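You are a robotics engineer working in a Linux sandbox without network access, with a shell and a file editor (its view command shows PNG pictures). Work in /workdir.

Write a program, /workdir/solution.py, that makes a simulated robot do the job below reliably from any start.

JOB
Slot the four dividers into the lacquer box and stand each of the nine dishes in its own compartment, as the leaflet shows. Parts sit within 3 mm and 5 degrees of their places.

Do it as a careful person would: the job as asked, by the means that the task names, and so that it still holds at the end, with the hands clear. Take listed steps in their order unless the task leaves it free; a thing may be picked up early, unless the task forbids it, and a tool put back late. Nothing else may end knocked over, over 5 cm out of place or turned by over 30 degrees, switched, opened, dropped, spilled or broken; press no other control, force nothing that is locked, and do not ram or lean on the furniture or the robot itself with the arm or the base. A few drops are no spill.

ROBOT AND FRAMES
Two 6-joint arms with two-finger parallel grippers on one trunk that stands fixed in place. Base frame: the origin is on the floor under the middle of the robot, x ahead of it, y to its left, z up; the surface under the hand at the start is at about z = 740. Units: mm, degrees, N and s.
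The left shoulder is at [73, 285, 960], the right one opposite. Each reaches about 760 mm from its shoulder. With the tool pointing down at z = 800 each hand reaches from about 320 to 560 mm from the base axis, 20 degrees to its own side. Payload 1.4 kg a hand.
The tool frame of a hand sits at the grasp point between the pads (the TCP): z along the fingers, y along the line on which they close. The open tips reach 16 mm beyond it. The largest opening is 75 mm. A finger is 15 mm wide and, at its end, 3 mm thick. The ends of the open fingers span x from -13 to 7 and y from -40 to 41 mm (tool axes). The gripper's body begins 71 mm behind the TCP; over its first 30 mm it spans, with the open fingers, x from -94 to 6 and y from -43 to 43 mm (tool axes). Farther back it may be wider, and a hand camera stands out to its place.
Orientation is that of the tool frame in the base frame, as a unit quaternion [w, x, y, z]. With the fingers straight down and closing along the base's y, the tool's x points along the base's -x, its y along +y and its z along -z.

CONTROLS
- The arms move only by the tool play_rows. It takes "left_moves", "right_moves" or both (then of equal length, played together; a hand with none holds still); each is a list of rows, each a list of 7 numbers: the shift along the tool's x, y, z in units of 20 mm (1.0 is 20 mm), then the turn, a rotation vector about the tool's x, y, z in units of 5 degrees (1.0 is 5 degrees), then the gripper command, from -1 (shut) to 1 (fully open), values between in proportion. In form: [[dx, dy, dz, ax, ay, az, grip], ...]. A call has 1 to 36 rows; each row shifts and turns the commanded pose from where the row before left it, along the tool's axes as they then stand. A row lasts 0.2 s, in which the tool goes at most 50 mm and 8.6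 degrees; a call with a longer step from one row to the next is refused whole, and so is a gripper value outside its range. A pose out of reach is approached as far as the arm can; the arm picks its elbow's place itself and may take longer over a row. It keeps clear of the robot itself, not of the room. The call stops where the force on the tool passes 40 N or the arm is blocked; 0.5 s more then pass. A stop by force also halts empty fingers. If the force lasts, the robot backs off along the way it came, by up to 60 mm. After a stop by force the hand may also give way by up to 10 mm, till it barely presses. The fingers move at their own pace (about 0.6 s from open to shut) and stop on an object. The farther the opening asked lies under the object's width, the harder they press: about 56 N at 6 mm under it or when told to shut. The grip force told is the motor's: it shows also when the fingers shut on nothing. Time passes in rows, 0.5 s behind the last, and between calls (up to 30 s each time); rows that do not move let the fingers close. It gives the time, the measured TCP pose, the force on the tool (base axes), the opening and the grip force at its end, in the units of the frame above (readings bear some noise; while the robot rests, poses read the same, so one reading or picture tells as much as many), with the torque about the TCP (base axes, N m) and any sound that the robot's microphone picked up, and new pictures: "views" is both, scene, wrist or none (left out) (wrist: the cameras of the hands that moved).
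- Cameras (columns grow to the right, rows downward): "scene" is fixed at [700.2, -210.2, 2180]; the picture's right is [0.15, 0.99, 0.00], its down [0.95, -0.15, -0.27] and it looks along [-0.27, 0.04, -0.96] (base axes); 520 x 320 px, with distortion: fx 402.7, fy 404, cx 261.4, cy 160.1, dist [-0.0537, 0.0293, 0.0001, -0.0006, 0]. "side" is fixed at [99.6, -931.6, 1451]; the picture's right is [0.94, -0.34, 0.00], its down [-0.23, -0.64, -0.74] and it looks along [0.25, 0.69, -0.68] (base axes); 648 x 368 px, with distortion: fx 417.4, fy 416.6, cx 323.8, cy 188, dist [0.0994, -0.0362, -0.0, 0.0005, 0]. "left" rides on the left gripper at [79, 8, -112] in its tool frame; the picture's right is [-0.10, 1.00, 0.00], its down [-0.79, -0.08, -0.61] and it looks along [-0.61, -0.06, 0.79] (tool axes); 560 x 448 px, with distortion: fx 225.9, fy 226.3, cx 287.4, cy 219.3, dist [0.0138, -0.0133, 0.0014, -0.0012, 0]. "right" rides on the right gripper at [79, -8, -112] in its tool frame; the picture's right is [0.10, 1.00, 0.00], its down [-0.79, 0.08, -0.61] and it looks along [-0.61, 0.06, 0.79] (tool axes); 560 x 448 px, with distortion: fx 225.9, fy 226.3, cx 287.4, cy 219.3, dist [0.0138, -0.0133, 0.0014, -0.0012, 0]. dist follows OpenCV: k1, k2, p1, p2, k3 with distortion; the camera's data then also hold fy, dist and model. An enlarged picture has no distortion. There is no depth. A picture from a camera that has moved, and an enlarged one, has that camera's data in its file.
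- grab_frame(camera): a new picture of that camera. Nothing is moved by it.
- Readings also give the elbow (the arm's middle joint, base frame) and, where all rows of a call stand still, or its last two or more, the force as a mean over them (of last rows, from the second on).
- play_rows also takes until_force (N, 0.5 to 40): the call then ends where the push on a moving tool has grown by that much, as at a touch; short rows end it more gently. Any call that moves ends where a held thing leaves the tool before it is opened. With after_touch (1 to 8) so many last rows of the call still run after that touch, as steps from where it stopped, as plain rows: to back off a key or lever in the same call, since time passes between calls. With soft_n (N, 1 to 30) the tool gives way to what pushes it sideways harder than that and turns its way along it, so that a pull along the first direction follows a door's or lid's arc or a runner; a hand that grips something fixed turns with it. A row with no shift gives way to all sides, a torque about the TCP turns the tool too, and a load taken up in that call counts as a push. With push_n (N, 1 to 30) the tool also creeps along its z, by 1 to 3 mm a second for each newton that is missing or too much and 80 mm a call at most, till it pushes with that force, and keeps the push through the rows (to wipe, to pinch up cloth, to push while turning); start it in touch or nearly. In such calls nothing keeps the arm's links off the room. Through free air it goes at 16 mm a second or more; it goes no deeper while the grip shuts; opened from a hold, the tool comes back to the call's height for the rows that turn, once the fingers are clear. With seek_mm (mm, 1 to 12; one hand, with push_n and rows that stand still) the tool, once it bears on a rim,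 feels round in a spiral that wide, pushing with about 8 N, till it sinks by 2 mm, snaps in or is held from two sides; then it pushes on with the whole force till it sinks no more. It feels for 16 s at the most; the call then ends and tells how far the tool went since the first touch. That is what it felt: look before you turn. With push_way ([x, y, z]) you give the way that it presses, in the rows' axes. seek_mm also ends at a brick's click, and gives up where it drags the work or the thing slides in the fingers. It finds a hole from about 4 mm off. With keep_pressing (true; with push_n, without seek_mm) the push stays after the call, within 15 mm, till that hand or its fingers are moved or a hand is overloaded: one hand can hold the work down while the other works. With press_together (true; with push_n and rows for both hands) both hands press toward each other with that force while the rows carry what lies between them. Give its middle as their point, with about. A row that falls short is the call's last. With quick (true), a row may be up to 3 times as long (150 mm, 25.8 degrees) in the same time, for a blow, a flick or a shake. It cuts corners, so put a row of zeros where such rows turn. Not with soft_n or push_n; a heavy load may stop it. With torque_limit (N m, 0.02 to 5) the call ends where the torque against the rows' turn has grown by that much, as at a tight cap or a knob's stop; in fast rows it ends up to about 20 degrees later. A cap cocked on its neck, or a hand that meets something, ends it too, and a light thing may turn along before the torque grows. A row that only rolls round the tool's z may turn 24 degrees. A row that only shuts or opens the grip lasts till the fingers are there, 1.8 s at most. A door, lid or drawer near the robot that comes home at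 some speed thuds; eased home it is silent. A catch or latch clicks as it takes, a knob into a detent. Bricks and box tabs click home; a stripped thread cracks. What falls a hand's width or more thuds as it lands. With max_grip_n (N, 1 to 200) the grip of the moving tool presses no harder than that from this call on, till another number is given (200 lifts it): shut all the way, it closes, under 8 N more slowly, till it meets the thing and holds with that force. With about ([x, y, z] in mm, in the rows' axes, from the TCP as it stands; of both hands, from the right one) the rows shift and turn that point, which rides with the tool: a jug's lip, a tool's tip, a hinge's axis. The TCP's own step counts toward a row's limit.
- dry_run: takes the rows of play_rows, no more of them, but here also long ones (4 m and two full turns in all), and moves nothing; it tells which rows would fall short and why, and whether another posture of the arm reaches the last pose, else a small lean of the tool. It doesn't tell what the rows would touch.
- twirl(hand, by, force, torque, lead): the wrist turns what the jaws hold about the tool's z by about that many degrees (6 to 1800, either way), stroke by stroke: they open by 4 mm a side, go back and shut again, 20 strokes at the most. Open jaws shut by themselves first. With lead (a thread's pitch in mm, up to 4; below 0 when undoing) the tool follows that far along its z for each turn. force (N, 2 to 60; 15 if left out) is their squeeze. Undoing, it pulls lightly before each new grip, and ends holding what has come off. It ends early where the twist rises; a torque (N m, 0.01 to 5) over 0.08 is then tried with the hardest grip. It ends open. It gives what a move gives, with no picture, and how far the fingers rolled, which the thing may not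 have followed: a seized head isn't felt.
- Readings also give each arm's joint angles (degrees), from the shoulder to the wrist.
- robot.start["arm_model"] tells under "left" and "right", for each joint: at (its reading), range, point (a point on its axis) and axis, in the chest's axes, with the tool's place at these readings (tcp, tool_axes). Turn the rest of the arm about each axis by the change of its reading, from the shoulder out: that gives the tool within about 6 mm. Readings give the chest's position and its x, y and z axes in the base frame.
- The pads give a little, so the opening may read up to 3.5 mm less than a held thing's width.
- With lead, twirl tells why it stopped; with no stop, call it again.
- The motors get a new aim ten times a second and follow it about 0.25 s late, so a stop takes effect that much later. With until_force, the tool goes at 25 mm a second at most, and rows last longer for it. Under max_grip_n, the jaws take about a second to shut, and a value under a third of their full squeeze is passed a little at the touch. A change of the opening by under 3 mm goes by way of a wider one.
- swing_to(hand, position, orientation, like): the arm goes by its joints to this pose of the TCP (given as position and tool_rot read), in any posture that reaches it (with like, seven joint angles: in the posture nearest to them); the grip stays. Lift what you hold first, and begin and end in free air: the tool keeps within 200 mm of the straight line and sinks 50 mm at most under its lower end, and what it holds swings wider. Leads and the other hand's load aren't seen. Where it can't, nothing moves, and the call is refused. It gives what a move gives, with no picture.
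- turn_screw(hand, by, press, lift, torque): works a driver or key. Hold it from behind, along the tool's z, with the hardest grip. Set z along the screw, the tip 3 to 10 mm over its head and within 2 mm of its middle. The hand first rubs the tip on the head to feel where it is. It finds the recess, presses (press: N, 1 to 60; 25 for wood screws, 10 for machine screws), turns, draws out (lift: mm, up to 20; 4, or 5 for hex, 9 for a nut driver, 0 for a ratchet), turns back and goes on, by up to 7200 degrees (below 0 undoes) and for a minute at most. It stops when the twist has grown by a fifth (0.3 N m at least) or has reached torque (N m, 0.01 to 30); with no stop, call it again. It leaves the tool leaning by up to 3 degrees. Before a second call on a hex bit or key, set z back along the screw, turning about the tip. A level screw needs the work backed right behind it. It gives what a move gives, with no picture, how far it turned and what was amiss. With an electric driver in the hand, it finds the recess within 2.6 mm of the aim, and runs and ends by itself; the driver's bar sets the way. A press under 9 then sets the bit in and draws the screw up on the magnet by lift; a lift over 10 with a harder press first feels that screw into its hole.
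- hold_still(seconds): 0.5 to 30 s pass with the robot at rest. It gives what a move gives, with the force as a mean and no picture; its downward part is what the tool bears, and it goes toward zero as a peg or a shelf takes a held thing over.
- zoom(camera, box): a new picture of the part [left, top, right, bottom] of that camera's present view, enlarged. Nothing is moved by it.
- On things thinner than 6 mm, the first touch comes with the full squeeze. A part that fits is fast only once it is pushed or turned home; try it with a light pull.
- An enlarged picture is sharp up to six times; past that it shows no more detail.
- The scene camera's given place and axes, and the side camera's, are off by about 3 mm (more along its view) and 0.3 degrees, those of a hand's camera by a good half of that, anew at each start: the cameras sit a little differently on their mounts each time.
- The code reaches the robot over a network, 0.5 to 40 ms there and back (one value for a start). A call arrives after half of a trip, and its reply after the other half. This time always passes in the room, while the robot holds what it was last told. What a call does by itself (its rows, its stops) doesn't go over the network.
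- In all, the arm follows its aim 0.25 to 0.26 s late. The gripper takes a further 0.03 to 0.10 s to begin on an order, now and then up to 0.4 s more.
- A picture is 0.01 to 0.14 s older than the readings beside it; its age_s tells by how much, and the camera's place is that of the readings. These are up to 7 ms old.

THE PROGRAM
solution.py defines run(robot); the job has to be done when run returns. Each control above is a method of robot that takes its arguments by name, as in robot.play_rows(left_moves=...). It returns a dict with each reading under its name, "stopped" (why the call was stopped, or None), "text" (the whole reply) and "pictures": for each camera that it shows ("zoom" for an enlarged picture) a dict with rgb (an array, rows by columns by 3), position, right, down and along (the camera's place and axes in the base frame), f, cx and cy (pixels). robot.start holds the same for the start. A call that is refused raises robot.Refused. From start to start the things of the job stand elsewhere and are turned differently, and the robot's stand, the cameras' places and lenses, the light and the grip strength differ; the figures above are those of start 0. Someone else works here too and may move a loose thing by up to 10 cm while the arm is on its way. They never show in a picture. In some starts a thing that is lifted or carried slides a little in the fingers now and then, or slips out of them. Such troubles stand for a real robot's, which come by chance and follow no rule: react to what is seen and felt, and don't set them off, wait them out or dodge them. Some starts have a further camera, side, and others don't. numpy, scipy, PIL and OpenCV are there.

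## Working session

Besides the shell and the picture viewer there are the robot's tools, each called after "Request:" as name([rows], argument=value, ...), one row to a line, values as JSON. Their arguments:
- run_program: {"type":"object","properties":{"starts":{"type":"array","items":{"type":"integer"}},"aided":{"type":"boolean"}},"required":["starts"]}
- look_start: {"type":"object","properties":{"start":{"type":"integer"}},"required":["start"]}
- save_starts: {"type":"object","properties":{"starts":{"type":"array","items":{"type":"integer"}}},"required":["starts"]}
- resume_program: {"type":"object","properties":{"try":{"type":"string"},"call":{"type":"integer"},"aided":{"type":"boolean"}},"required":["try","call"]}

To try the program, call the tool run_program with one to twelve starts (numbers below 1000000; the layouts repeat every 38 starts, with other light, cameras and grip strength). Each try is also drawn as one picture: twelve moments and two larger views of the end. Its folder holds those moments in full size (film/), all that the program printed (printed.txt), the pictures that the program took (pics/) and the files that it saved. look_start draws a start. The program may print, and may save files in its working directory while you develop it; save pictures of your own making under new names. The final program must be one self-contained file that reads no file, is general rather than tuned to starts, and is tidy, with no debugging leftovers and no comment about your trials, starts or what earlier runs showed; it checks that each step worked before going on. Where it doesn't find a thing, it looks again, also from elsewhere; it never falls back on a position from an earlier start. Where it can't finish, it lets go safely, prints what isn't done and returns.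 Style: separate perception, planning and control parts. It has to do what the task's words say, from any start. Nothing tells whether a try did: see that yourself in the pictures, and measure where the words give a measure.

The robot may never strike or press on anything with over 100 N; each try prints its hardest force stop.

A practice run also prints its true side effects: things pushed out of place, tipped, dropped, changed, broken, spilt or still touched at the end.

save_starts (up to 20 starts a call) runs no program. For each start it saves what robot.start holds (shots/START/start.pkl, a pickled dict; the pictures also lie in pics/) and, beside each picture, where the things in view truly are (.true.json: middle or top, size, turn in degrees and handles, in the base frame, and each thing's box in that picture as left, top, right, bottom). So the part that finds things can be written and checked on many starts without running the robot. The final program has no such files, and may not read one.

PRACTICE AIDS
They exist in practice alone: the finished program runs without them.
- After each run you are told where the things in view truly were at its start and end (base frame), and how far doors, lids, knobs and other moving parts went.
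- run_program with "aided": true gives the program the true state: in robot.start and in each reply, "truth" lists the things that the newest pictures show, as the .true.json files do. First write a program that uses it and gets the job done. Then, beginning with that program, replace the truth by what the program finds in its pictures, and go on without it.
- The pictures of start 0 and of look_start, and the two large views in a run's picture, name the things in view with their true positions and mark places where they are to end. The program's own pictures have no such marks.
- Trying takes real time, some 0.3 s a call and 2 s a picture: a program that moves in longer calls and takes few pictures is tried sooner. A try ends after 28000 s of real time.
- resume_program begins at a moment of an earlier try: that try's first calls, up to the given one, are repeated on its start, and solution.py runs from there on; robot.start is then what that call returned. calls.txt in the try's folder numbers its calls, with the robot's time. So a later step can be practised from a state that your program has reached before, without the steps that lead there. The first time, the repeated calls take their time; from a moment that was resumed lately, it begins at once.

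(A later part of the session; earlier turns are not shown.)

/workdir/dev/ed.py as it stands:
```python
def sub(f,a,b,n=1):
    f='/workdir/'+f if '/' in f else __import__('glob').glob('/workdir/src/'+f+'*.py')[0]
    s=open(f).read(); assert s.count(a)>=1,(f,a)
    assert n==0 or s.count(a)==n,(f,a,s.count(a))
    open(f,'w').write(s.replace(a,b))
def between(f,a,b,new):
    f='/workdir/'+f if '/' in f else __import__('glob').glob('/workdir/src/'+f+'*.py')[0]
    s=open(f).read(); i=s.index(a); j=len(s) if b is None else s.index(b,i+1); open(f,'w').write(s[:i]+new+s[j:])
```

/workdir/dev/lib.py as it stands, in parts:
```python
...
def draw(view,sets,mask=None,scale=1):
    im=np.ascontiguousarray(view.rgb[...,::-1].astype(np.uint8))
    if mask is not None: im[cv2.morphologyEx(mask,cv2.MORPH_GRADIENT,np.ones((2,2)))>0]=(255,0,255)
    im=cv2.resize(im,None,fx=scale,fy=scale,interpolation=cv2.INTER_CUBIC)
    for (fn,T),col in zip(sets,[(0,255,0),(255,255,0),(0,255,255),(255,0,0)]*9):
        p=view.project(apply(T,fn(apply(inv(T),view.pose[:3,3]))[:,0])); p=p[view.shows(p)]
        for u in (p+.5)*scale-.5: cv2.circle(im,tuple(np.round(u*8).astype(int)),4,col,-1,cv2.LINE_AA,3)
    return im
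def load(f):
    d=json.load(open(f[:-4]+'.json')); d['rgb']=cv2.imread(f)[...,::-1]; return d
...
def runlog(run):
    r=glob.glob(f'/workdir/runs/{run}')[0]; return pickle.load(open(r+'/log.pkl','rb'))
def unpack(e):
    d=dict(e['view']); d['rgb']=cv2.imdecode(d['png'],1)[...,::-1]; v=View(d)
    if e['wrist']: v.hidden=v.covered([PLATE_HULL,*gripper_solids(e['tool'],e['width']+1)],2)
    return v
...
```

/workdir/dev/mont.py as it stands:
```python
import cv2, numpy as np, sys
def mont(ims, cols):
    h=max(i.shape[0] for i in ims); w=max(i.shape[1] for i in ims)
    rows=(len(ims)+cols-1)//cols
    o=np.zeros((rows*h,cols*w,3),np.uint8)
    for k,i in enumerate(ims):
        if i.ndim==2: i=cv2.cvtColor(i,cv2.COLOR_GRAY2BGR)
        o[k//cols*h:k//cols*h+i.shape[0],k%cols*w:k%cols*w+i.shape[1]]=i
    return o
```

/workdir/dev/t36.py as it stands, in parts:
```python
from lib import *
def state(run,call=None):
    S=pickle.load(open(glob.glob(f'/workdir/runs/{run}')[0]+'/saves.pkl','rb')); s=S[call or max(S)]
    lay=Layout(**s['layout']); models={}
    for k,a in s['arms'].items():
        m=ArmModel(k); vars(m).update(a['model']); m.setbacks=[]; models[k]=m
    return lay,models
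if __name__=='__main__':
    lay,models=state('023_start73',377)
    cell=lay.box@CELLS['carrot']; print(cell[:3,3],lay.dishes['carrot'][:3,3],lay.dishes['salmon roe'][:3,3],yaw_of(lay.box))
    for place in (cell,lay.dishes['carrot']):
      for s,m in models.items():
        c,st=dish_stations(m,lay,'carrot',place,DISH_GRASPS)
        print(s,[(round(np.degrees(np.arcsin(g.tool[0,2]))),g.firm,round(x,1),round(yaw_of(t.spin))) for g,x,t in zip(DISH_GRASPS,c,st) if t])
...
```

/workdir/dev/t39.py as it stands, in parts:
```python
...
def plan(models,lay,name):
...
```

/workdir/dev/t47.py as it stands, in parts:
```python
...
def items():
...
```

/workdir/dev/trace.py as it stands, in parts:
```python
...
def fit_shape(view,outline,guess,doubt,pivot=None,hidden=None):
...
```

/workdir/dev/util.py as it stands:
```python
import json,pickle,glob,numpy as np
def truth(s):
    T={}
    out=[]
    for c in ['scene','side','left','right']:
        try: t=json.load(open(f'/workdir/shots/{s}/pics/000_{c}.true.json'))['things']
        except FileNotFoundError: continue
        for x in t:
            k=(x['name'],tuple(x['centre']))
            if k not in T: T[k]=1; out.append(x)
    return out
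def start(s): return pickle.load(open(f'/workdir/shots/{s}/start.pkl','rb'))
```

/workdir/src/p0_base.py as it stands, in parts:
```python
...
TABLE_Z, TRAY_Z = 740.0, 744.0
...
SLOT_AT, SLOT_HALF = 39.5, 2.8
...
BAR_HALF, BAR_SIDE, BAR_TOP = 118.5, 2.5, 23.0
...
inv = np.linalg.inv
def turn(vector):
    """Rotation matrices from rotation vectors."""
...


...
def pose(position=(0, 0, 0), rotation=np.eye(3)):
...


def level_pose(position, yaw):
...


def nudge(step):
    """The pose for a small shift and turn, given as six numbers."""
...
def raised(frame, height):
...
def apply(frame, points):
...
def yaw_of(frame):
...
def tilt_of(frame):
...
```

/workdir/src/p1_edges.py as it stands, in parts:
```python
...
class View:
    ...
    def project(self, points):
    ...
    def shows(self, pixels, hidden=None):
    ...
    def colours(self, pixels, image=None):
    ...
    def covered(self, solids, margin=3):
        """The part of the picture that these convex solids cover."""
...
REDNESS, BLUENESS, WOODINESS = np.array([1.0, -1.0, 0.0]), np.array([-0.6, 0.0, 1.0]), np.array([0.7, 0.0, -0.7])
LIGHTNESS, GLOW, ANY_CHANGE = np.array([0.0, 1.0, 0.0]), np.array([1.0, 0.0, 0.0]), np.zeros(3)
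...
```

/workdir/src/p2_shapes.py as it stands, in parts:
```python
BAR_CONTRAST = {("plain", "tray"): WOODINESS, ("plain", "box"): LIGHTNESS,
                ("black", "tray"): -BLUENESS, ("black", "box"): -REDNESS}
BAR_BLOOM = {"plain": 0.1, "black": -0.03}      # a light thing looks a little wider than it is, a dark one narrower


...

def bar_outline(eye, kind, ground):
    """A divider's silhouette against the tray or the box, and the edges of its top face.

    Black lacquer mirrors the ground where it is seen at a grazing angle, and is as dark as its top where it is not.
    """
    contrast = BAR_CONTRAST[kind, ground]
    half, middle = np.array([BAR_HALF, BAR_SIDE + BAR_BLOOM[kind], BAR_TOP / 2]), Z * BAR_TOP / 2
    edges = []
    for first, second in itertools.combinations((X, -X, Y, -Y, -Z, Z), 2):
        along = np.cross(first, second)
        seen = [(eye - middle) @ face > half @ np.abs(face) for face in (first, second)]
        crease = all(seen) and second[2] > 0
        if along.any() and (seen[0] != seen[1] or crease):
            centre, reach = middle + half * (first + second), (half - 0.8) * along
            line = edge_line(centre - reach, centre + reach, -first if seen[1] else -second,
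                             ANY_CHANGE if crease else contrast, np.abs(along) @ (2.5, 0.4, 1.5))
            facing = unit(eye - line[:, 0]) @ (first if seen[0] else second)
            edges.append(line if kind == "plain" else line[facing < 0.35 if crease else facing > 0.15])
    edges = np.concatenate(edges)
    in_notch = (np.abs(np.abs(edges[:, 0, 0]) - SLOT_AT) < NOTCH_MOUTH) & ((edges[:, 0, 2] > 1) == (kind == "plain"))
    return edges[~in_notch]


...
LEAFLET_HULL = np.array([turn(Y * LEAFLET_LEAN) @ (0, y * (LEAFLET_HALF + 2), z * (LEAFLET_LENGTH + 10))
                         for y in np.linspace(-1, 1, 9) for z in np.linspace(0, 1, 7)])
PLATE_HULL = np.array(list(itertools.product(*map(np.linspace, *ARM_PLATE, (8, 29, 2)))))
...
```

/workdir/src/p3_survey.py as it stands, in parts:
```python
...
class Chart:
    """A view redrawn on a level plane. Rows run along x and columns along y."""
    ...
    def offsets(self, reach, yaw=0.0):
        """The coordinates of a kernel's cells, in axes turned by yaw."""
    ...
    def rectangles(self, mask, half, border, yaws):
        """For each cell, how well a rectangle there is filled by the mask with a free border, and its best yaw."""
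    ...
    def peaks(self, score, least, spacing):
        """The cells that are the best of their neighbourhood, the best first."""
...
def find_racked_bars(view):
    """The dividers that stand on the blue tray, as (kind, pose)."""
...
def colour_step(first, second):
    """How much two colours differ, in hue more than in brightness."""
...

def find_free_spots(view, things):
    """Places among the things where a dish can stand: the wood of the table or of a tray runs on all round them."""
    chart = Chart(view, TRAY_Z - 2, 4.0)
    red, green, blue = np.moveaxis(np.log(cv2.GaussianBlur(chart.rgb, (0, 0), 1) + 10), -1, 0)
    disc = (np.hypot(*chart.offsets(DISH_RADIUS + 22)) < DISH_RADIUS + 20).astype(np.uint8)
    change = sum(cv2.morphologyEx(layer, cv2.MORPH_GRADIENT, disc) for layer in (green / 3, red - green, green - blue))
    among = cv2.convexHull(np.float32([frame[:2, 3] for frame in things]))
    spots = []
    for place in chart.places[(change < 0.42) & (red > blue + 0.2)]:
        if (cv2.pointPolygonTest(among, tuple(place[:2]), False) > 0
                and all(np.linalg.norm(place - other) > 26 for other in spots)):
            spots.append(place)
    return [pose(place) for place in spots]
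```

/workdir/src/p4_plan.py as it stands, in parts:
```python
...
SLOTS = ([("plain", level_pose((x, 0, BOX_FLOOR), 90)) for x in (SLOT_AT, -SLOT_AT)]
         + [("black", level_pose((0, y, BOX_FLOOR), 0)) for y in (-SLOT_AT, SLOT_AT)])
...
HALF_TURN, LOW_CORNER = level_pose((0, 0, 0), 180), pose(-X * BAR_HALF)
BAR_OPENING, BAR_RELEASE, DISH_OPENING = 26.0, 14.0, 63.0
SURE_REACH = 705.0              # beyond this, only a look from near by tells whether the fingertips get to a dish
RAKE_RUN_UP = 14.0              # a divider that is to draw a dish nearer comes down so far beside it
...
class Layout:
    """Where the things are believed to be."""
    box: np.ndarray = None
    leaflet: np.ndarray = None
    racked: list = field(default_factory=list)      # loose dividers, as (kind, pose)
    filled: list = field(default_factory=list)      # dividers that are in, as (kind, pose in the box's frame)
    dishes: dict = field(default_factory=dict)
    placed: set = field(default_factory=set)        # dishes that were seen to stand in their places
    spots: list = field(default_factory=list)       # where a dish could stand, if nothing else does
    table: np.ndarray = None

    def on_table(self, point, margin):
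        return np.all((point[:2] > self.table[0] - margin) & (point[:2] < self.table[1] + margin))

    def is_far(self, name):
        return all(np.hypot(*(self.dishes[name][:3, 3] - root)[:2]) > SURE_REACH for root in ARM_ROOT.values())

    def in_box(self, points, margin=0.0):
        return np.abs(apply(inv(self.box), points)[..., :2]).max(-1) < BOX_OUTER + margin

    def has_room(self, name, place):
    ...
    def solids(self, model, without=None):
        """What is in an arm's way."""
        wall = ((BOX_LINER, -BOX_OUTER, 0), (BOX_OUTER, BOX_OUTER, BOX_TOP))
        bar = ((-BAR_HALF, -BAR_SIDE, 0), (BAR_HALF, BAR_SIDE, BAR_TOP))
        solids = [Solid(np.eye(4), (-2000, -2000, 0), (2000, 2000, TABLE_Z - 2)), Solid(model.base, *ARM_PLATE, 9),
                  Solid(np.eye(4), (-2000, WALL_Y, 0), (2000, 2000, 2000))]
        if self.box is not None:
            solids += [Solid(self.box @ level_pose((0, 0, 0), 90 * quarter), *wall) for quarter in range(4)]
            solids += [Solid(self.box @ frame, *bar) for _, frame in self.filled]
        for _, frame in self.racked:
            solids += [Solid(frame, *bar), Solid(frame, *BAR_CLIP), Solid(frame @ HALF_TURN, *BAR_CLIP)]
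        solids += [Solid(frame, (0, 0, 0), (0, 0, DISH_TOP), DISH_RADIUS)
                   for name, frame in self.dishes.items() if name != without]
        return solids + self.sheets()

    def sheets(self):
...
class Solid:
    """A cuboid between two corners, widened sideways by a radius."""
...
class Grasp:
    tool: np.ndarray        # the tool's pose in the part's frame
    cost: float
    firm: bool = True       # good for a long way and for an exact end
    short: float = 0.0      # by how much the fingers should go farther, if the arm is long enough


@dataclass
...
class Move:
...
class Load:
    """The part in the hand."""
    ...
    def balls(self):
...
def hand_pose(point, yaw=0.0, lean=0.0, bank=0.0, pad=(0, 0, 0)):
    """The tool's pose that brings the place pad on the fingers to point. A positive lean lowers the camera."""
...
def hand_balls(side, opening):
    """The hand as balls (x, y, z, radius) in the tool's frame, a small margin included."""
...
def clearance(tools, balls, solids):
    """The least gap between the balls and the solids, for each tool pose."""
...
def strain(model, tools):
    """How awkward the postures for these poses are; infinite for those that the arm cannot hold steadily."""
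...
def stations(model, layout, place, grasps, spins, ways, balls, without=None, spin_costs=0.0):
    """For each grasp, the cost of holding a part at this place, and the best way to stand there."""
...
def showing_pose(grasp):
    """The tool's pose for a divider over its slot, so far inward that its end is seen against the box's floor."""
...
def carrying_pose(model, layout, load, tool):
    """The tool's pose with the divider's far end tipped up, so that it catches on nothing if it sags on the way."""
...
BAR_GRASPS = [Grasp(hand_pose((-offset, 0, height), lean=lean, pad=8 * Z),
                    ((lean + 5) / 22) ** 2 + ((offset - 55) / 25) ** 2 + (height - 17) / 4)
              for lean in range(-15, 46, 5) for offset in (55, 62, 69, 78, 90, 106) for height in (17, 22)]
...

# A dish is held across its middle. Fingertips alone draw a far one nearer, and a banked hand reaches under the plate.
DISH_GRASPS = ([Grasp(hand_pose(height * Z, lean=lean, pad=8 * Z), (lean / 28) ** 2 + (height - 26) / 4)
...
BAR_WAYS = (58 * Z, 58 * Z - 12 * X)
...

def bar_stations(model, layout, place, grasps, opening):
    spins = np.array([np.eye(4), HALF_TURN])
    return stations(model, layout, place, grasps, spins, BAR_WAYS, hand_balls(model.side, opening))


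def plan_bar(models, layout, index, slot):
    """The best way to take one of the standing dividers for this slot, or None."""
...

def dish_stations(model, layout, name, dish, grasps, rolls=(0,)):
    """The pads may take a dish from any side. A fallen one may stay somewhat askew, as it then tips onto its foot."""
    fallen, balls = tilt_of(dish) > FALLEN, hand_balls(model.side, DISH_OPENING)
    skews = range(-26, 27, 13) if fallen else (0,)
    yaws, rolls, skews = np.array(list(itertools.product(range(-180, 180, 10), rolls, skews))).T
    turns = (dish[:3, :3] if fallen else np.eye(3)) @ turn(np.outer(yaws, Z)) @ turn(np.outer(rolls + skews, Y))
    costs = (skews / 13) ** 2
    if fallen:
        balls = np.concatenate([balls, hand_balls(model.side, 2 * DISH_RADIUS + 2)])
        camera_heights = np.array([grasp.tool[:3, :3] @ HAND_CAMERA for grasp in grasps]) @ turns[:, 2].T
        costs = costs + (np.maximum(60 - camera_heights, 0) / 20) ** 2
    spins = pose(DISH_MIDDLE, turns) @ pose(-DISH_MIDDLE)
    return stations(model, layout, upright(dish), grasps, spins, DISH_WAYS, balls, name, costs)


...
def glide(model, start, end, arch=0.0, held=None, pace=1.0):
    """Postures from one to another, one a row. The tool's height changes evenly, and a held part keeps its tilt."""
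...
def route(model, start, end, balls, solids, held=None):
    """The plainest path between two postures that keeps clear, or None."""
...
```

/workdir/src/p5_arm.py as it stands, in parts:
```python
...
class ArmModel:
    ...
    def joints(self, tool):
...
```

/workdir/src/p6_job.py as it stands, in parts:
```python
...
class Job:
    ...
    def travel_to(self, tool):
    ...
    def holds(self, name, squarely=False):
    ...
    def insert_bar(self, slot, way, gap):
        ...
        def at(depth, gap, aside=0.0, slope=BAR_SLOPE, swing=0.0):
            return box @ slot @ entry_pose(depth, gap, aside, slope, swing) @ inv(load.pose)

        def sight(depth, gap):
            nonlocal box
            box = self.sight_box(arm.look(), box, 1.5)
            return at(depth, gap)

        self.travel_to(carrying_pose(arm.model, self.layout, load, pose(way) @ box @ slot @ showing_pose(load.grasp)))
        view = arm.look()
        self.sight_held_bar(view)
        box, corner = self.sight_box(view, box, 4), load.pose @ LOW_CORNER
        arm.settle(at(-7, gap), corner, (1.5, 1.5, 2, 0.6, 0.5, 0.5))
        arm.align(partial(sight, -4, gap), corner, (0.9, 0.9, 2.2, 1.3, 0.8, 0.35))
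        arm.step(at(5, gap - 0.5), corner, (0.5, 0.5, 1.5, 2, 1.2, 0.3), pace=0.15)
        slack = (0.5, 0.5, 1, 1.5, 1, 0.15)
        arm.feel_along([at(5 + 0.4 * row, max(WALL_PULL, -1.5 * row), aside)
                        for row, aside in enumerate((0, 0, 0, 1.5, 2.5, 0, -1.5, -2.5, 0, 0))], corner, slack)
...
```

View /workdir/dev/a.png

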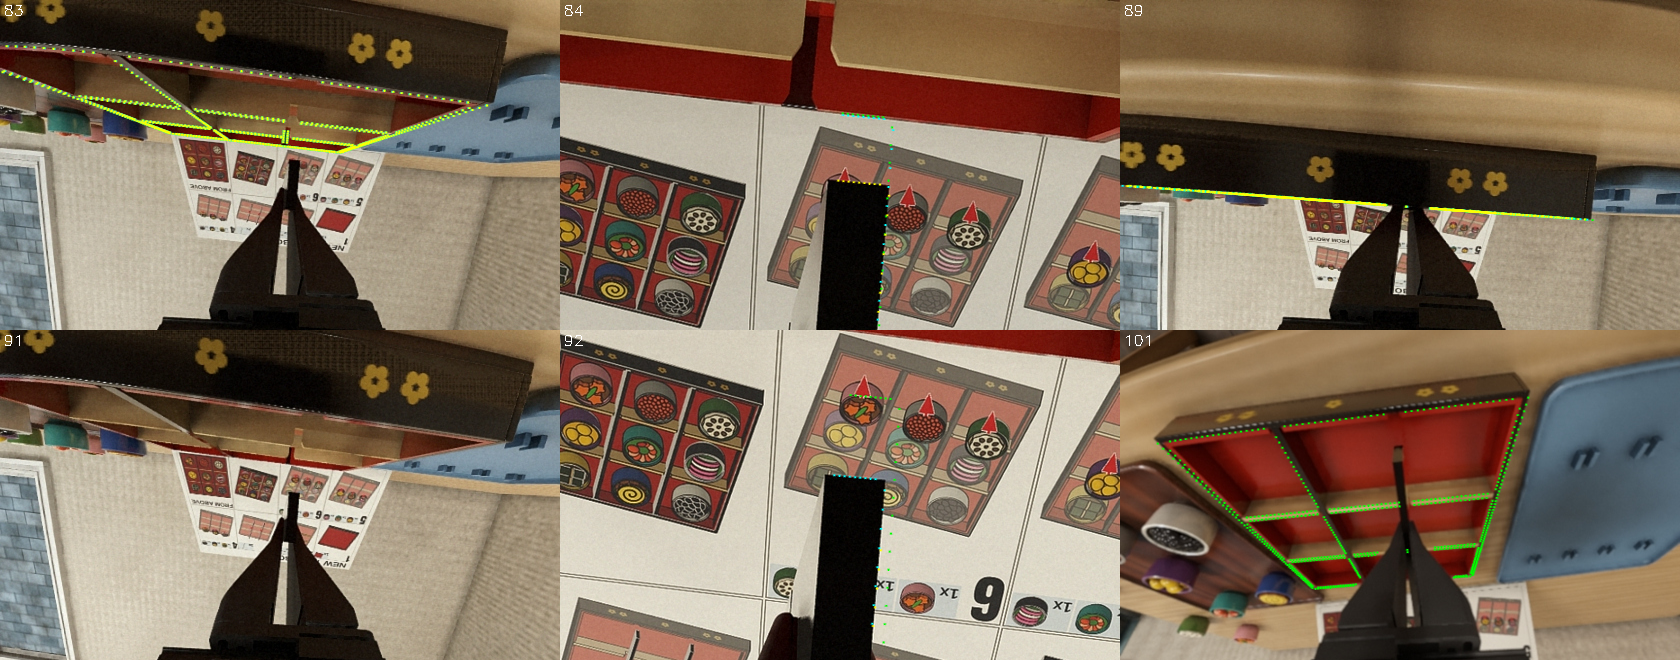

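```bash
cd /workdir/dev; cat > e6.py <<'EOF'
from ed import *
sub('p6','''        self.travel_to(carrying_pose(arm.model, self.layout, load, pose(way) @ box @ slot @ showing_pose(load.grasp)))
''','''        above = pose(way) @ box @ slot @ showing_pose(load.grasp)
        self.travel_to(carrying_pose(arm.model, self.layout, load, above))
        self.travel_to(above)
''')
EOF
python3 e6.py; cp -r ../src src_bak_0310; cat drop2.py; grep -l SEARCH_BAR ../runs/0*/printed.txt | cut -d/ -f3 | tr '\n' ' '; cat > t114.py <<'EOF'
from lib import *
for run in ('050_start167','050_start172','050_start186','049_start155','049_start160'):
    L=runlog(run)
    for i in [i for i,e in enumerate(L) if e['racked']][14:20:2]+[[i for i,e in enumerate(L) if not e['wrist']][1]]:
        e=L[i]; v=unpack(e); s=''
        for k,b in e['racked']:
            px=v.project(apply(b,np.linspace((-100,0,14),(100,0,14),30))); px=px[v.shows(px)]
            if len(px)>5: s+=' %s%s'%(k[0],np.median(v.colours(px[None])[0],0).round())
        print(run,i,e['wrist'],s)
EOF
python3 t114.py
```

```text
_stand=Job.stand_dish; DROPPED=set()
def stand_dish(self,place,way):
    L,arm,name=self.layout,self.arm,self.load.name
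    rng=STATE.setdefault('rng',np.random.default_rng(int(self.robot.start['pictures']['scene']['rgb'].sum())))
    if name in DROPPED or not self.load.grasp.firm or (DROPPED.add(name) or rng.random()<.55 or STATE.get('drops',0)>2): return _stand(self,place,way)
    for k in range(400):
        p=L.box@pose((*rng.uniform(-125,125,2),7))
        if min([distance(p,d) for d in L.dishes.values()])>60-k/10 and min(np.abs((inv(L.box)@p-c)[:2,3]).max() for c in CELLS.values())>17:
            (put,)=dish_stations(arm.model,L,name,raised(p,50),[self.load.grasp])[1]
            if put: break
    else: return _stand(self,place,way)
    self.travel_to(upright(raised(p,50))@put.spin@self.load.grasp.tool)
    self.release(); self.perch=None; arm.step(raised(arm.tool,25))
    STATE['drops']=STATE.get('drops',0)+1; print('DROP',name,(inv(L.box)@p)[:2,3])
    raise Trouble('dropped')
Job.stand_dish=stand_dish
MOST_IDLE_STEPS=22
034_start83 043_start34 047_start146 050_start167 050_start172 051_start186 050_start167 15 True 
050_start167 17 False  p[162. 131.  86.] p[196. 162. 112.] b[37. 42. 48.] b[38. 42. 48.]
050_start167 19 True  p[153. 123.  80.] p[80. 66. 42.] b[31. 27. 21.] b[36. 41. 44.]
050_start167 17 False  p[162. 131.  86.] p[196. 162. 112.] b[37. 42. 48.] b[38. 42. 48.]
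050_start172 15 True 
050_start172 17 False  b[39. 46. 55.] b[30. 37. 44.] p[153. 130.  88.] p[135. 111.  71.]
050_start172 19 True  b[55. 64. 71.] b[21. 27. 31.] p[194. 160. 111.] p[105.  84.  53.]
050_start172 17 False  b[39. 46. 55.] b[30. 37. 44.] p[153. 130.  88.] p[135. 111.  71.]
050_start186 15 True 
050_start186 17 False  p[202. 168. 118.] p[213. 179. 130.] b[31. 33. 39.]
050_start186 19 True  p[131. 107.  74.] p[153. 128.  93.] b[44. 39. 35.] b[41. 50. 57.]
050_start186 17 False  p[202. 168. 118.] p[213. 179. 130.] b[31. 33. 39.]
049_start155 15 True 
049_start155 17 False  p[191. 161. 116.] p[163. 137.  95.] b[34. 37. 39.] b[36. 37. 38.]
049_start155 19 True  p[193. 166. 116.] p[136. 114.  79.] b[47. 57. 64.] b[42. 39. 34.]
049_start155 17 False  p[191. 161. 116.] p[163. 137.  95.] b[34. 37. 39.] b[36. 37. 38.]
049_start160 15 True 
049_start160 17 False  p[199. 160. 102.] p[156. 125.  77.] b[39. 44. 47.] b[40. 43. 44.]
049_start160 19 True  p[163. 147. 117.] p[208. 170. 121.] b[67. 76. 89.] b[62. 59. 59.]
049_start160 17 False  p[199. 160. 102.] p[156. 125.  77.] b[39. 44. 47.] b[40. 43. 44.]
```

```bash
cd /workdir/dev; cat > e7.py <<'EOF'
from ed import *
# ---- shapes
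sub('p2','''                ("black", "tray"): -BLUENESS, ("black", "box"): -REDNESS}
''','''                ("black", "tray"): -BLUENESS, ("black", "box"): -REDNESS}
BAR_COLOURS = {"plain": (200, 167, 115), "black": (36, 33, 31)}
''')
sub('p2','''def bar_outline(eye, kind, ground):
    """A divider's silhouette against the tray or the box, and the edges of its top face.
''','''def bar_outline(eye, kind, ground=None):
    """A divider's silhouette against the tray, the box or anything else, and the edges of its top face.
''')
sub('p2','''    contrast = BAR_CONTRAST[kind, ground]
    half, middle = np.array([BAR_HALF, BAR_SIDE + BAR_BLOOM[kind], BAR_TOP / 2]), Z * BAR_TOP / 2
''','''    contrast = BAR_CONTRAST.get((kind, ground), ANY_CHANGE)
    half, middle = np.array([BAR_HALF, BAR_SIDE + BAR_BLOOM[kind], BAR_TOP / 2]), BAR_MIDDLE[:3, 3]
''')
sub('p2','''BAR_CONTRAST = {(''','''BAR_MIDDLE = pose(Z * BAR_TOP / 2)
BAR_CONTRAST = {(''')
# ---- survey
sub('p3','''def find_free_spots''','''def find_strips(view, kind):
    """Level frames along the strips that have a divider's colour and length, the likeliest first."""
    chart = Chart(view, TRAY_Z + BAR_TOP / 2, 4.0)
    alike = np.exp(-colour_step(chart.rgb, BAR_COLOURS[kind]) ** 2)
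    score, yaw = chart.rectangles(alike, (BAR_HALF, BAR_TOP / 2), 10, range(-90, 90, 3))
    return [level_pose(chart.places[cell], yaw[cell]) for cell in chart.peaks(score * chart.shown, 0.2, 25)]


def fit_fallen_bar(view, kind, strip):
    """The pose of a divider that lies on its side along this strip, or None. Its notches tell which way round."""
    def notch_shows(bar):
        height = BAR_TOP - 3 if kind == "plain" else 3
        places = [[(slot + aside, 0, height) for slot in (-SLOT_AT, SLOT_AT)] for aside in (0, -10, 10)]
        notches, *flanks = view.colours(view.project(apply(bar, places)))
        return min(colour_step(notches, flanks).min(0).mean(), 1)

    middles = [raised(strip, height) @ nudge((along, 0, 0, roll, 0, 0))
               for height in (-8, 4, 17) for along in (-12, 0, 12) for roll in (-90, 90)]
    fits = [fit_shape(view, partial(bar_outline, kind=kind), middle @ inv(BAR_MIDDLE), (6, 4, 6, 10, 2, 2), middle)
            for middle in middles]
    fit = max(fits, key=lambda fit: fit.share + 0.3 * notch_shows(fit.pose))
    return fit.pose if fit.holds(0.7, 80) and notch_shows(fit.pose) > 0.3 else None


def find_free_spots''')
# ---- plan
sub('p4','''    table: np.ndarray = None

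''','''    table: np.ndarray = None
    other_hand: np.ndarray = None                   # its pose while both hands are over the table

''')
sub('p4','''        return solids + self.sheets()
''','''        if self.other_hand is not None:
            solids += [Solid(self.other_hand, *extent) for extent in HAND_ROOM]
        return solids + self.sheets()
''')
sub('p4','''BAR_OPENING, BAR_RELEASE, DISH_OPENING = 26.0, 14.0, 63.0
''','''BAR_OPENING, BAR_RELEASE, EDGE_OPENING, DISH_OPENING = 26.0, 14.0, 34.0, 63.0
HAND_ROOM = (((-40, -25, -55), (25, 25, 25)), ((-100, -48, -300), (100, 48, -50)))    # what one hand leaves the other
''')
sub('p4','''    short: float = 0.0      # by how much the fingers should go farther, if the arm is long enough
''','''    short: float = 0.0      # by how much the fingers should go farther, if the arm is long enough
    edgewise: bool = False  # across a divider's height
''')
sub('p4','''# A dish is held across its middle.''','''# One that has fallen over is held by its edges, with the fingertips.
EDGE_GRASPS = [Grasp(BAR_MIDDLE @ pose(rotation=turn(X * roll)) @ hand_pose(-Z * BAR_SIDE, yaw, lean, pad=16 * Z),
                     (lean / 20) ** 2, edgewise=True)
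               for roll in (-90, 90) for yaw in (0, 180) for lean in range(-20, 41, 10)]
# Where that hand may hold it upright for the other.
OFFERS = np.array([level_pose((x, y, TABLE_Z + 90), yaw)
                   for x in (360, 420, 480) for y in range(-200, 201, 50) for yaw in range(0, 360, 15)])

# A dish is held across its middle.''')
sub('p4','''def dish_stations(''','''def lying_flat(bar):
    """The pose of a fallen divider if nothing propped up one of its edges."""
    roll = (np.degrees(np.arctan2(bar[2, 2], bar[2, 1])) + 90) % 180 - 90
    return bar @ BAR_MIDDLE @ pose(rotation=turn(X * roll)) @ inv(BAR_MIDDLE)


def plan_fallen_bar(models, layout, bar):
    """The best way to pick up a divider that lies on its side, or None."""
    moves = []
    for side, model in models.items():
        costs, picks = bar_stations(model, layout, bar, EDGE_GRASPS, BAR_TOP + 2, (np.eye(4),))
        moves += [Move(side, grasp, pick, grasp.cost + cost)
                  for grasp, pick, cost in zip(EDGE_GRASPS, picks, costs) if np.isfinite(cost)]
    return min(moves, key=lambda move: move.cost, default=None)


def plan_handover(giver, taker, layout, load, slot):
    """Where one arm best holds a divider upright, and how the other takes it for this slot; or None."""
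    tools, plans = OFFERS @ load.grasp.tool, []
    clear = clearance(tools, hand_balls(giver.side, EDGE_OPENING), layout.solids(giver)) > 8
    costs = np.where(clear, strain(giver, tools) + strain(giver, tools @ pose(-50 * Z)), np.inf)
    for index in np.argsort(costs)[:12]:
        both = replace(layout, racked=layout.racked + [(load.name, OFFERS[index])], other_hand=tools[index])
        move = plan_bar({taker.side: taker}, both, len(layout.racked), slot)
        if move and np.isfinite(costs[index]):
            plans.append((costs[index] + move.cost, tools[index], move))
    return min(plans, key=lambda plan: plan[0])[1:] if plans else None


def dish_stations(''')
sub('p4','''def bar_stations(model, layout, place, grasps, opening):
    spins = np.array([np.eye(4), HALF_TURN])
    return stations(model, layout, place, grasps, spins, BAR_WAYS, hand_balls(model.side, opening))
''','''def bar_stations(model, layout, place, grasps, opening, spins=(np.eye(4), HALF_TURN)):
    return stations(model, layout, place, grasps, np.array(spins), BAR_WAYS, hand_balls(model.side, opening))
''')
EOF
python3 e7.py; cat > t115.py <<'EOF'
from t36 import *
L=runlog('050_start167'); v=unpack(L[43]); lay,models=state('050_start167',124); v.hidden|=v.covered([apply(models['left'].base,PLATE_HULL),apply(lay.leaflet,LEAFLET_HULL)],0)
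for kind in ('plain','black'):
    t=time.time(); S=find_strips(v,kind); print(time.time()-t,[(*s[:2,3].astype(int).tolist(),round(yaw_of(s))) for s in S])
ids=[i for i,e in enumerate(L) if e['wrist'] and 198<e['call']<320 and e['tool'][2,3]<860]; ims=[]
for i in ids:
    w=unpack(L[i]); t=time.time(); b=fit_fallen_bar(w,'black',S[0]); print(i,time.time()-t,b is not None and ((b@BAR_MIDDLE)[:3,3],tilt_of(b),b[:3,0]))
    if b is not None: bar=b; ims.append(draw(w,[(partial(bar_outline,kind='black'),b)]))
cv2.imwrite('a.png',mont(ims[-3:],3))
lay.racked=find_racked_bars(v); bar=lying_flat(bar); print(tilt_of(bar))
t=time.time(); mv=plan_fallen_bar(models,lay,bar); print(mv.side,mv.cost,models[mv.side].joints(bar@mv.grasp.tool),time.time()-t)
load=Load('black',inv(mv.grasp.tool),mv.grasp); A,B=models['left'],models['right']
tool,m2=plan_handover(A,B,lay,load,SLOTS[2][1]); print(time.time()-t,tool[:3,3],A.joints(tool),m2.cost,B.joints(tool@load.pose@m2.pick.spin@m2.grasp.tool),apply(m2.grasp.tool,8*Z))
path=route(A,A.joints(raised(bar@mv.grasp.tool,58)),A.joints(tool),np.concatenate([hand_balls('left',23),load.balls()]),lay.solids(A),load.pose)
for j in path[::4]: print(j.round(),apply(A.tool(j)@load.pose,[-X*118,X*118]).round().ravel())
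EOF
python3 t115.py
```

```text
0.9934248924255371 [(916, -236, 84), (920, -184, 87), (912, -268, 84), (344, -180, -3), (388, 608, 0), (860, 608, 0), (436, -184, 0), (764, 608, 0), (892, -424, 84), (644, -268, -12), (700, -280, -12), (808, -304, -12), (396, -44, -90), (772, -296, -12), (880, -516, 84), (396, 4, -90), (392, -76, -90), (544, -108, -90), (204, -408, -90), (312, 116, -6), (356, 112, -6), (868, -604, 81), (548, 4, 87), (476, -608, 0), (444, 104, -6), (372, -460, 0), (408, -460, 0), (312, -80, -90), (552, 88, 87), (316, -40, -90), (968, 500, -90), (780, 228, 9), (752, 224, 9), (316, 8, -90), (276, -608, 0), (748, -712, 0), (312, 392, -6), (204, -500, -90), (624, 204, 9), (532, 228, 84), (860, 240, 9), (968, 268, -90), (968, 324, -90), (492, -76, 87), (544, -324, -90), (376, 388, -6), (928, 100, 87), (196, 504, -75), (296, -460, 0), (496, -4, 87), (228, 556, 36), (764, -608, 0), (204, -112, -90), (68, -604, -90)]
0.8815164566040039 [(364, 296, -6), (180, -712, 0), (496, -712, 0), (176, 608, 0), (232, -712, 0), (436, -712, 0), (496, -628, 0), (428, -628, 0), (964, 212, -90), (360, -628, 0), (964, 500, -90), (204, 244, -90), (964, 404, -90), (964, 436, -90), (220, -48, 87), (364, 232, -6), (68, -532, -90), (144, -580, -90), (116, 520, 60)]
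59 0.640779972076416 (array([365.31, 295.6 , 746.32]), np.float64(89.25388519265917), array([ 1.  , -0.08, -0.03]))
66 0.5474438667297363 (array([363.93, 294.31, 747.31]), np.float64(88.84856534463941), array([ 1.  , -0.09, -0.01]))
73 0.6632900238037109 (array([365.2 , 295.74, 744.4 ]), np.float64(88.21584675243186), array([ 1.  , -0.09, -0.01]))
80 0.6707115173339844 (array([367.77, 296.56, 743.78]), np.float64(88.7362698683896), array([ 1.  , -0.09, -0.01]))
81 0.33363962173461914 False
89.99999999999996
left 1.106638823720735 [ -1.68  32.05 117.84  26.76  -0.42  -3.28] 0.011418342590332031
1.026170015335083 [ 483.49 -186.96  841.5 ] [-38.15  73.96  77.8  -65.84 -67.36 -89.91] 2.000055543425864 [ 13.24  39.65  81.02  67.9    3.63 -29.53] [-78.   0.  17.]
[ -2.  23. 114.  39.  -0.  -3.] [250. 295. 803. 485. 275. 802.]
[ -4.  19. 112.  38.   3.  -1.] [278. 292. 817. 511. 271. 845.]
[ -9.  11. 108.  28.  12.  -1.] [372. 285. 848. 577. 248. 959.]
[-16.  12. 103.  -7.  12. -14.] [ 569.  229.  927.  645.  149. 1136.]
[-24.  27.  97. -52. -14. -42.] [ 717.   81. 1052.  581.  -26. 1211.]
[-31.  30.  91. -55. -46. -67.] [ 670.  -78. 1145.  440. -119. 1178.]
[-36.  18.  87. -28. -62. -82.] [ 564. -147. 1212.  330. -116. 1212.]
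[-38.  10.  85. -10. -67. -90.] [ 500. -154. 1240.  271.  -94. 1240.]
[-38.  13.  85. -12. -67. -90.] [ 510. -164. 1224.  282. -103. 1224.]
[-38.  26.  83. -24. -67. -90.] [ 553. -198. 1154.  325. -137. 1154.]
[-38.  43.  82. -38. -67. -90.] [ 589. -227. 1050.  361. -166. 1050.]
[-38.  58.  80. -52. -67. -90.] [ 603. -237.  941.  375. -176.  941.]
[-38.  70.  78. -62. -67. -90.] [ 599. -234.  860.  371. -173.  860.]
[-38.  74.  78. -66. -67. -90.] [ 594. -231.  830.  366. -169.  830.]
```

View /workdir/dev/a.png

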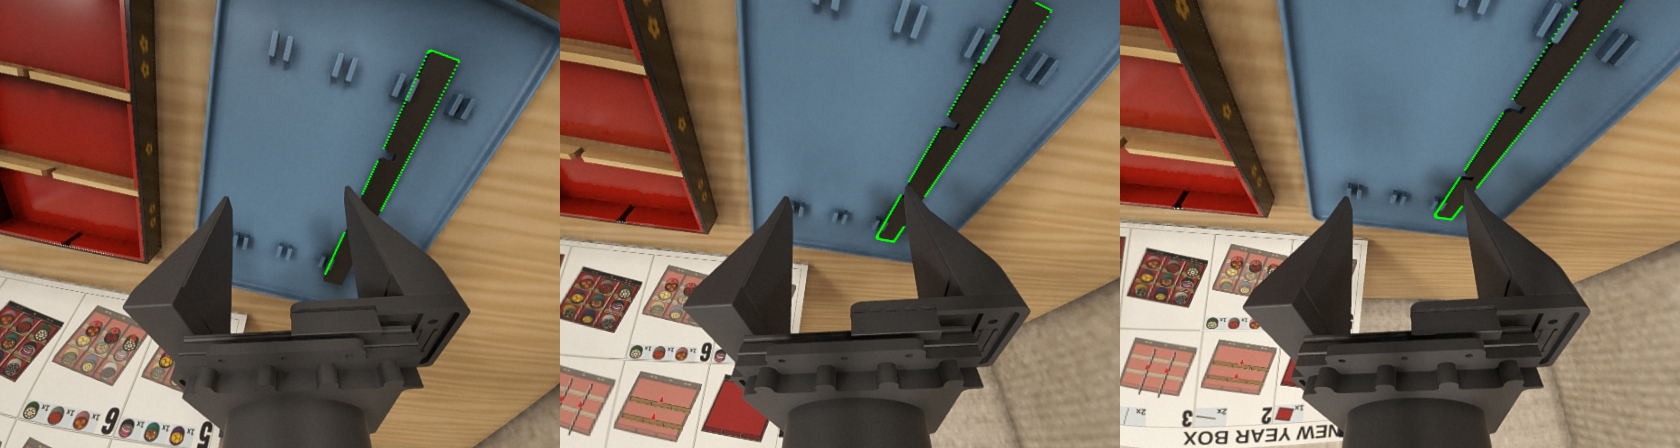

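```bash
cd /workdir/dev; cat > e8.py <<'EOF'
from ed import *
sub('p4','''# Where that hand may hold it upright for the other.
OFFERS = np.array([level_pose((x, y, TABLE_Z + 90), yaw)
                   for x in (360, 420, 480) for y in range(-200, 201, 50) for yaw in range(0, 360, 15)])
''','''# Where that hand may hold it nearly upright for the other.
OFFERS = np.array([pose((x, y, TABLE_Z + 90), turn(Z * yaw) @ turn(X * roll)) for x, y, yaw, roll
                   in itertools.product((360, 420, 480), range(-180, 181, 60), range(0, 360, 20), (-15, 15))])
''')
sub('p3','''    alike = np.exp(-colour_step(chart.rgb, BAR_COLOURS[kind]) ** 2)
    score, yaw = chart.rectangles(alike, (BAR_HALF, BAR_TOP / 2), 10, range(-90, 90, 3))
    return [level_pose(chart.places[cell], yaw[cell]) for cell in chart.peaks(score * chart.shown, 0.2, 25)]
''','''    alike = np.exp(-colour_step(chart.rgb, BAR_COLOURS[kind]) ** 2)
    narrow = cv2.morphologyEx(alike, cv2.MORPH_TOPHAT, np.uint8(np.hypot(*chart.offsets(20)) < 19))
    score, yaw = chart.rectangles(narrow, (BAR_HALF, BAR_TOP / 2), 10, range(-90, 90, 3))
    return [level_pose(chart.places[cell], yaw[cell]) for cell in chart.peaks(score, 0.25, 40)]
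''')
EOF
python3 e8.py; cat >> t115.py <<'EOF'
balls=np.concatenate([hand_balls('left',23),load.balls()])
for held in (load.pose,None):
  for arch in (0,35,70):
    p=glide(A,A.joints(raised(bar@mv.grasp.tool,58)),A.joints(tool),arch,held); T=np.array([A.tool(j) for j in p]); print(arch,clearance(T,balls,lay.solids(A))[::2].round(),np.abs(np.diff(p,axis=0)).max().round(1))
EOF
python3 t115.py
```

```text
0.6815567016601562 [(920, -204, 84), (396, -40, -90), (356, -180, 0), (316, -36, -90), (204, -356, -90)]
0.7271482944488525 [(364, 296, -6), (204, 248, -90)]
59 0.56522536277771 (array([365.31, 295.6 , 746.32]), np.float64(89.25388519265917), array([ 1.  , -0.08, -0.03]))
66 0.4593470096588135 (array([363.93, 294.31, 747.31]), np.float64(88.84856534463941), array([ 1.  , -0.09, -0.01]))
73 0.5852885246276855 (array([365.2 , 295.74, 744.4 ]), np.float64(88.21584675243186), array([ 1.  , -0.09, -0.01]))
80 0.583756685256958 (array([367.77, 296.56, 743.78]), np.float64(88.7362698683896), array([ 1.  , -0.09, -0.01]))
81 0.28006982803344727 False
89.99999999999996
left 1.106638823720735 [ -1.68  32.05 117.84  26.76  -0.42  -3.28] 0.0067174434661865234Traceback (most recent call last):
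  File "/workdir/dev/t115.py", line 13, in <module>
    tool,m2=plan_handover(A,B,lay,load,SLOTS[2][1]); print(time.time()-t,tool[:3,3],A.joints(tool),m2.cost,B.joints(tool@load.pose@m2.pick.spin@m2.grasp.tool),apply(m2.grasp.tool,8*Z))
    ^^^^^^^
TypeError: cannot unpack non-iterable NoneType object
```

```bash
cd /workdir/dev; cat > t116.py <<'EOF'
from t36 import *
lay,models=state('050_start167',124); A,B=models['left'],models['right']; lay.racked=[]
for gi in (2,4,9):
  g=EDGE_GRASPS[gi]; tools=OFFERS@g.tool; costs=strain(A,tools)+strain(A,tools@pose(-50*Z)); cl=clearance(tools,hand_balls('left',34),lay.solids(A)); print(gi,np.isfinite(costs).sum())
  for i in np.argsort(costs)[:10]:
    both=replace(lay,racked=[('black',OFFERS[i])],other_hand=tools[i]); c1=bar_stations(B,both,OFFERS[i],BAR_GRASPS,26)[0]; c2=bar_stations(B,lay,OFFERS[i],BAR_GRASPS,26)[0]
    print(OFFERS[i][:3,3],A.joints(tools[i]).round(),costs[i].round(1),cl[i].round(),c1.min().round(1),c2.min().round(1))
EOF
python3 t116.py
```

```text
2 82
[ 420. -180.  830.] [-51.  50. 114. -62.   1.  90.] 0.0 38.0 0.5 0.2
[ 480. -180.  830.] [-45.  55. 102. -55.  -5.  89.] 0.0 38.0 0.6 0.3
[ 420. -120.  830.] [-45.  46. 126. -70.  -5.  89.] 0.1 38.0 0.6 0.2
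[ 360. -180.  830.] [-58.  47. 123. -68.   7.  92.] 0.1 15.0 0.5 0.1
[ 480. -120.  830.] [-39.  50. 114. -62. -11.  87.] 0.2 39.0 0.6 0.3
[480. -60. 830.] [-41.  45. 128. -71.  10.  93.] 0.4 44.0 0.8 0.5
[480. -60. 830.] [-32.  46. 123. -68. -17.  85.] 0.6 39.0 0.6 0.3
[ 480. -120.  830.] [-48.  49. 117. -63.  17.  95.] 0.6 45.0 0.8 0.5
[ 360. -180.  830.] [-50.  49. 117. -64. -20.  84.] 0.7 38.0 0.5 0.2
[ 480. -180.  830.] [-53.  54. 103. -55.  22.  96.] 1.1 46.0 0.9 0.6
4 85
[ 420. -180.  830.] [-51.  50. 114. -63.   2.  85.] 0.0 41.0 0.8 0.2
[ 480. -180.  830.] [-46.  55. 102. -56.  -4.  84.] 0.0 41.0 0.8 0.3
[ 420. -120.  830.] [-46.  46. 126. -71.  -4.  84.] 0.1 40.0 0.7 0.2
[ 360. -180.  830.] [-59.  47. 123. -69.   9.  87.] 0.1 12.0 0.8 0.2
[ 480. -120.  830.] [-40.  50. 114. -63. -10.  82.] 0.2 41.0 0.7 0.3
[480. -60. 830.] [-42.  45. 128. -72.  12.  88.] 0.4 44.0 0.9 0.3
[480. -60. 830.] [-33.  46. 124. -69. -16.  80.] 0.5 42.0 0.7 0.1
[ 480. -120.  830.] [-48.  49. 117. -64.  18.  89.] 0.6 44.0 0.9 0.3
[ 360. -180.  830.] [-50.  48. 118. -65. -19.  80.] 0.7 35.0 0.6 0.1
[ 480. -180.  830.] [-53.  54. 103. -55.  23.  91.] 1.0 45.0 0.9 0.3
9 88
[ 480. -120.  830.] [-51.  49. 116. -64.   1. -90.] 0.0 38.0 0.6 0.3
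[ 480. -180.  830.] [-56.  55. 101. -55.   5. -89.] 0.1 38.0 0.6 0.3
[ 420. -120.  830.] [-58.  46. 125. -70.   8. -88.] 0.1 40.0 0.6 0.2
[ 360. -180.  830.] [-62.  47. 123. -69.  -8. -92.] 0.2 32.0 0.6 0.2
[480. -60. 830.] [-45.  45. 128. -72.  -5. -91.] 0.2 38.0 0.6 0.3
[ 420. -180.  830.] [-63.  51. 110. -60.  12. -87.] 0.3 39.0 0.6 0.2
[ 420. -180.  830.] [-55.  50. 114. -63. -15. -94.] 0.5 44.0 0.6 0.2
[ 360. -180.  830.] [-70.  49. 117. -64.  19. -85.] 0.7 -12.0 0.5 0.1
[ 360. -120.  830.] [-67.  44. 132. -74.  16. -86.] 0.9 -12.0 0.6 0.1
[480. -60. 830.] [-54.  47. 121. -66.  23. -84.] 1.0 38.0 0.8 0.5
```

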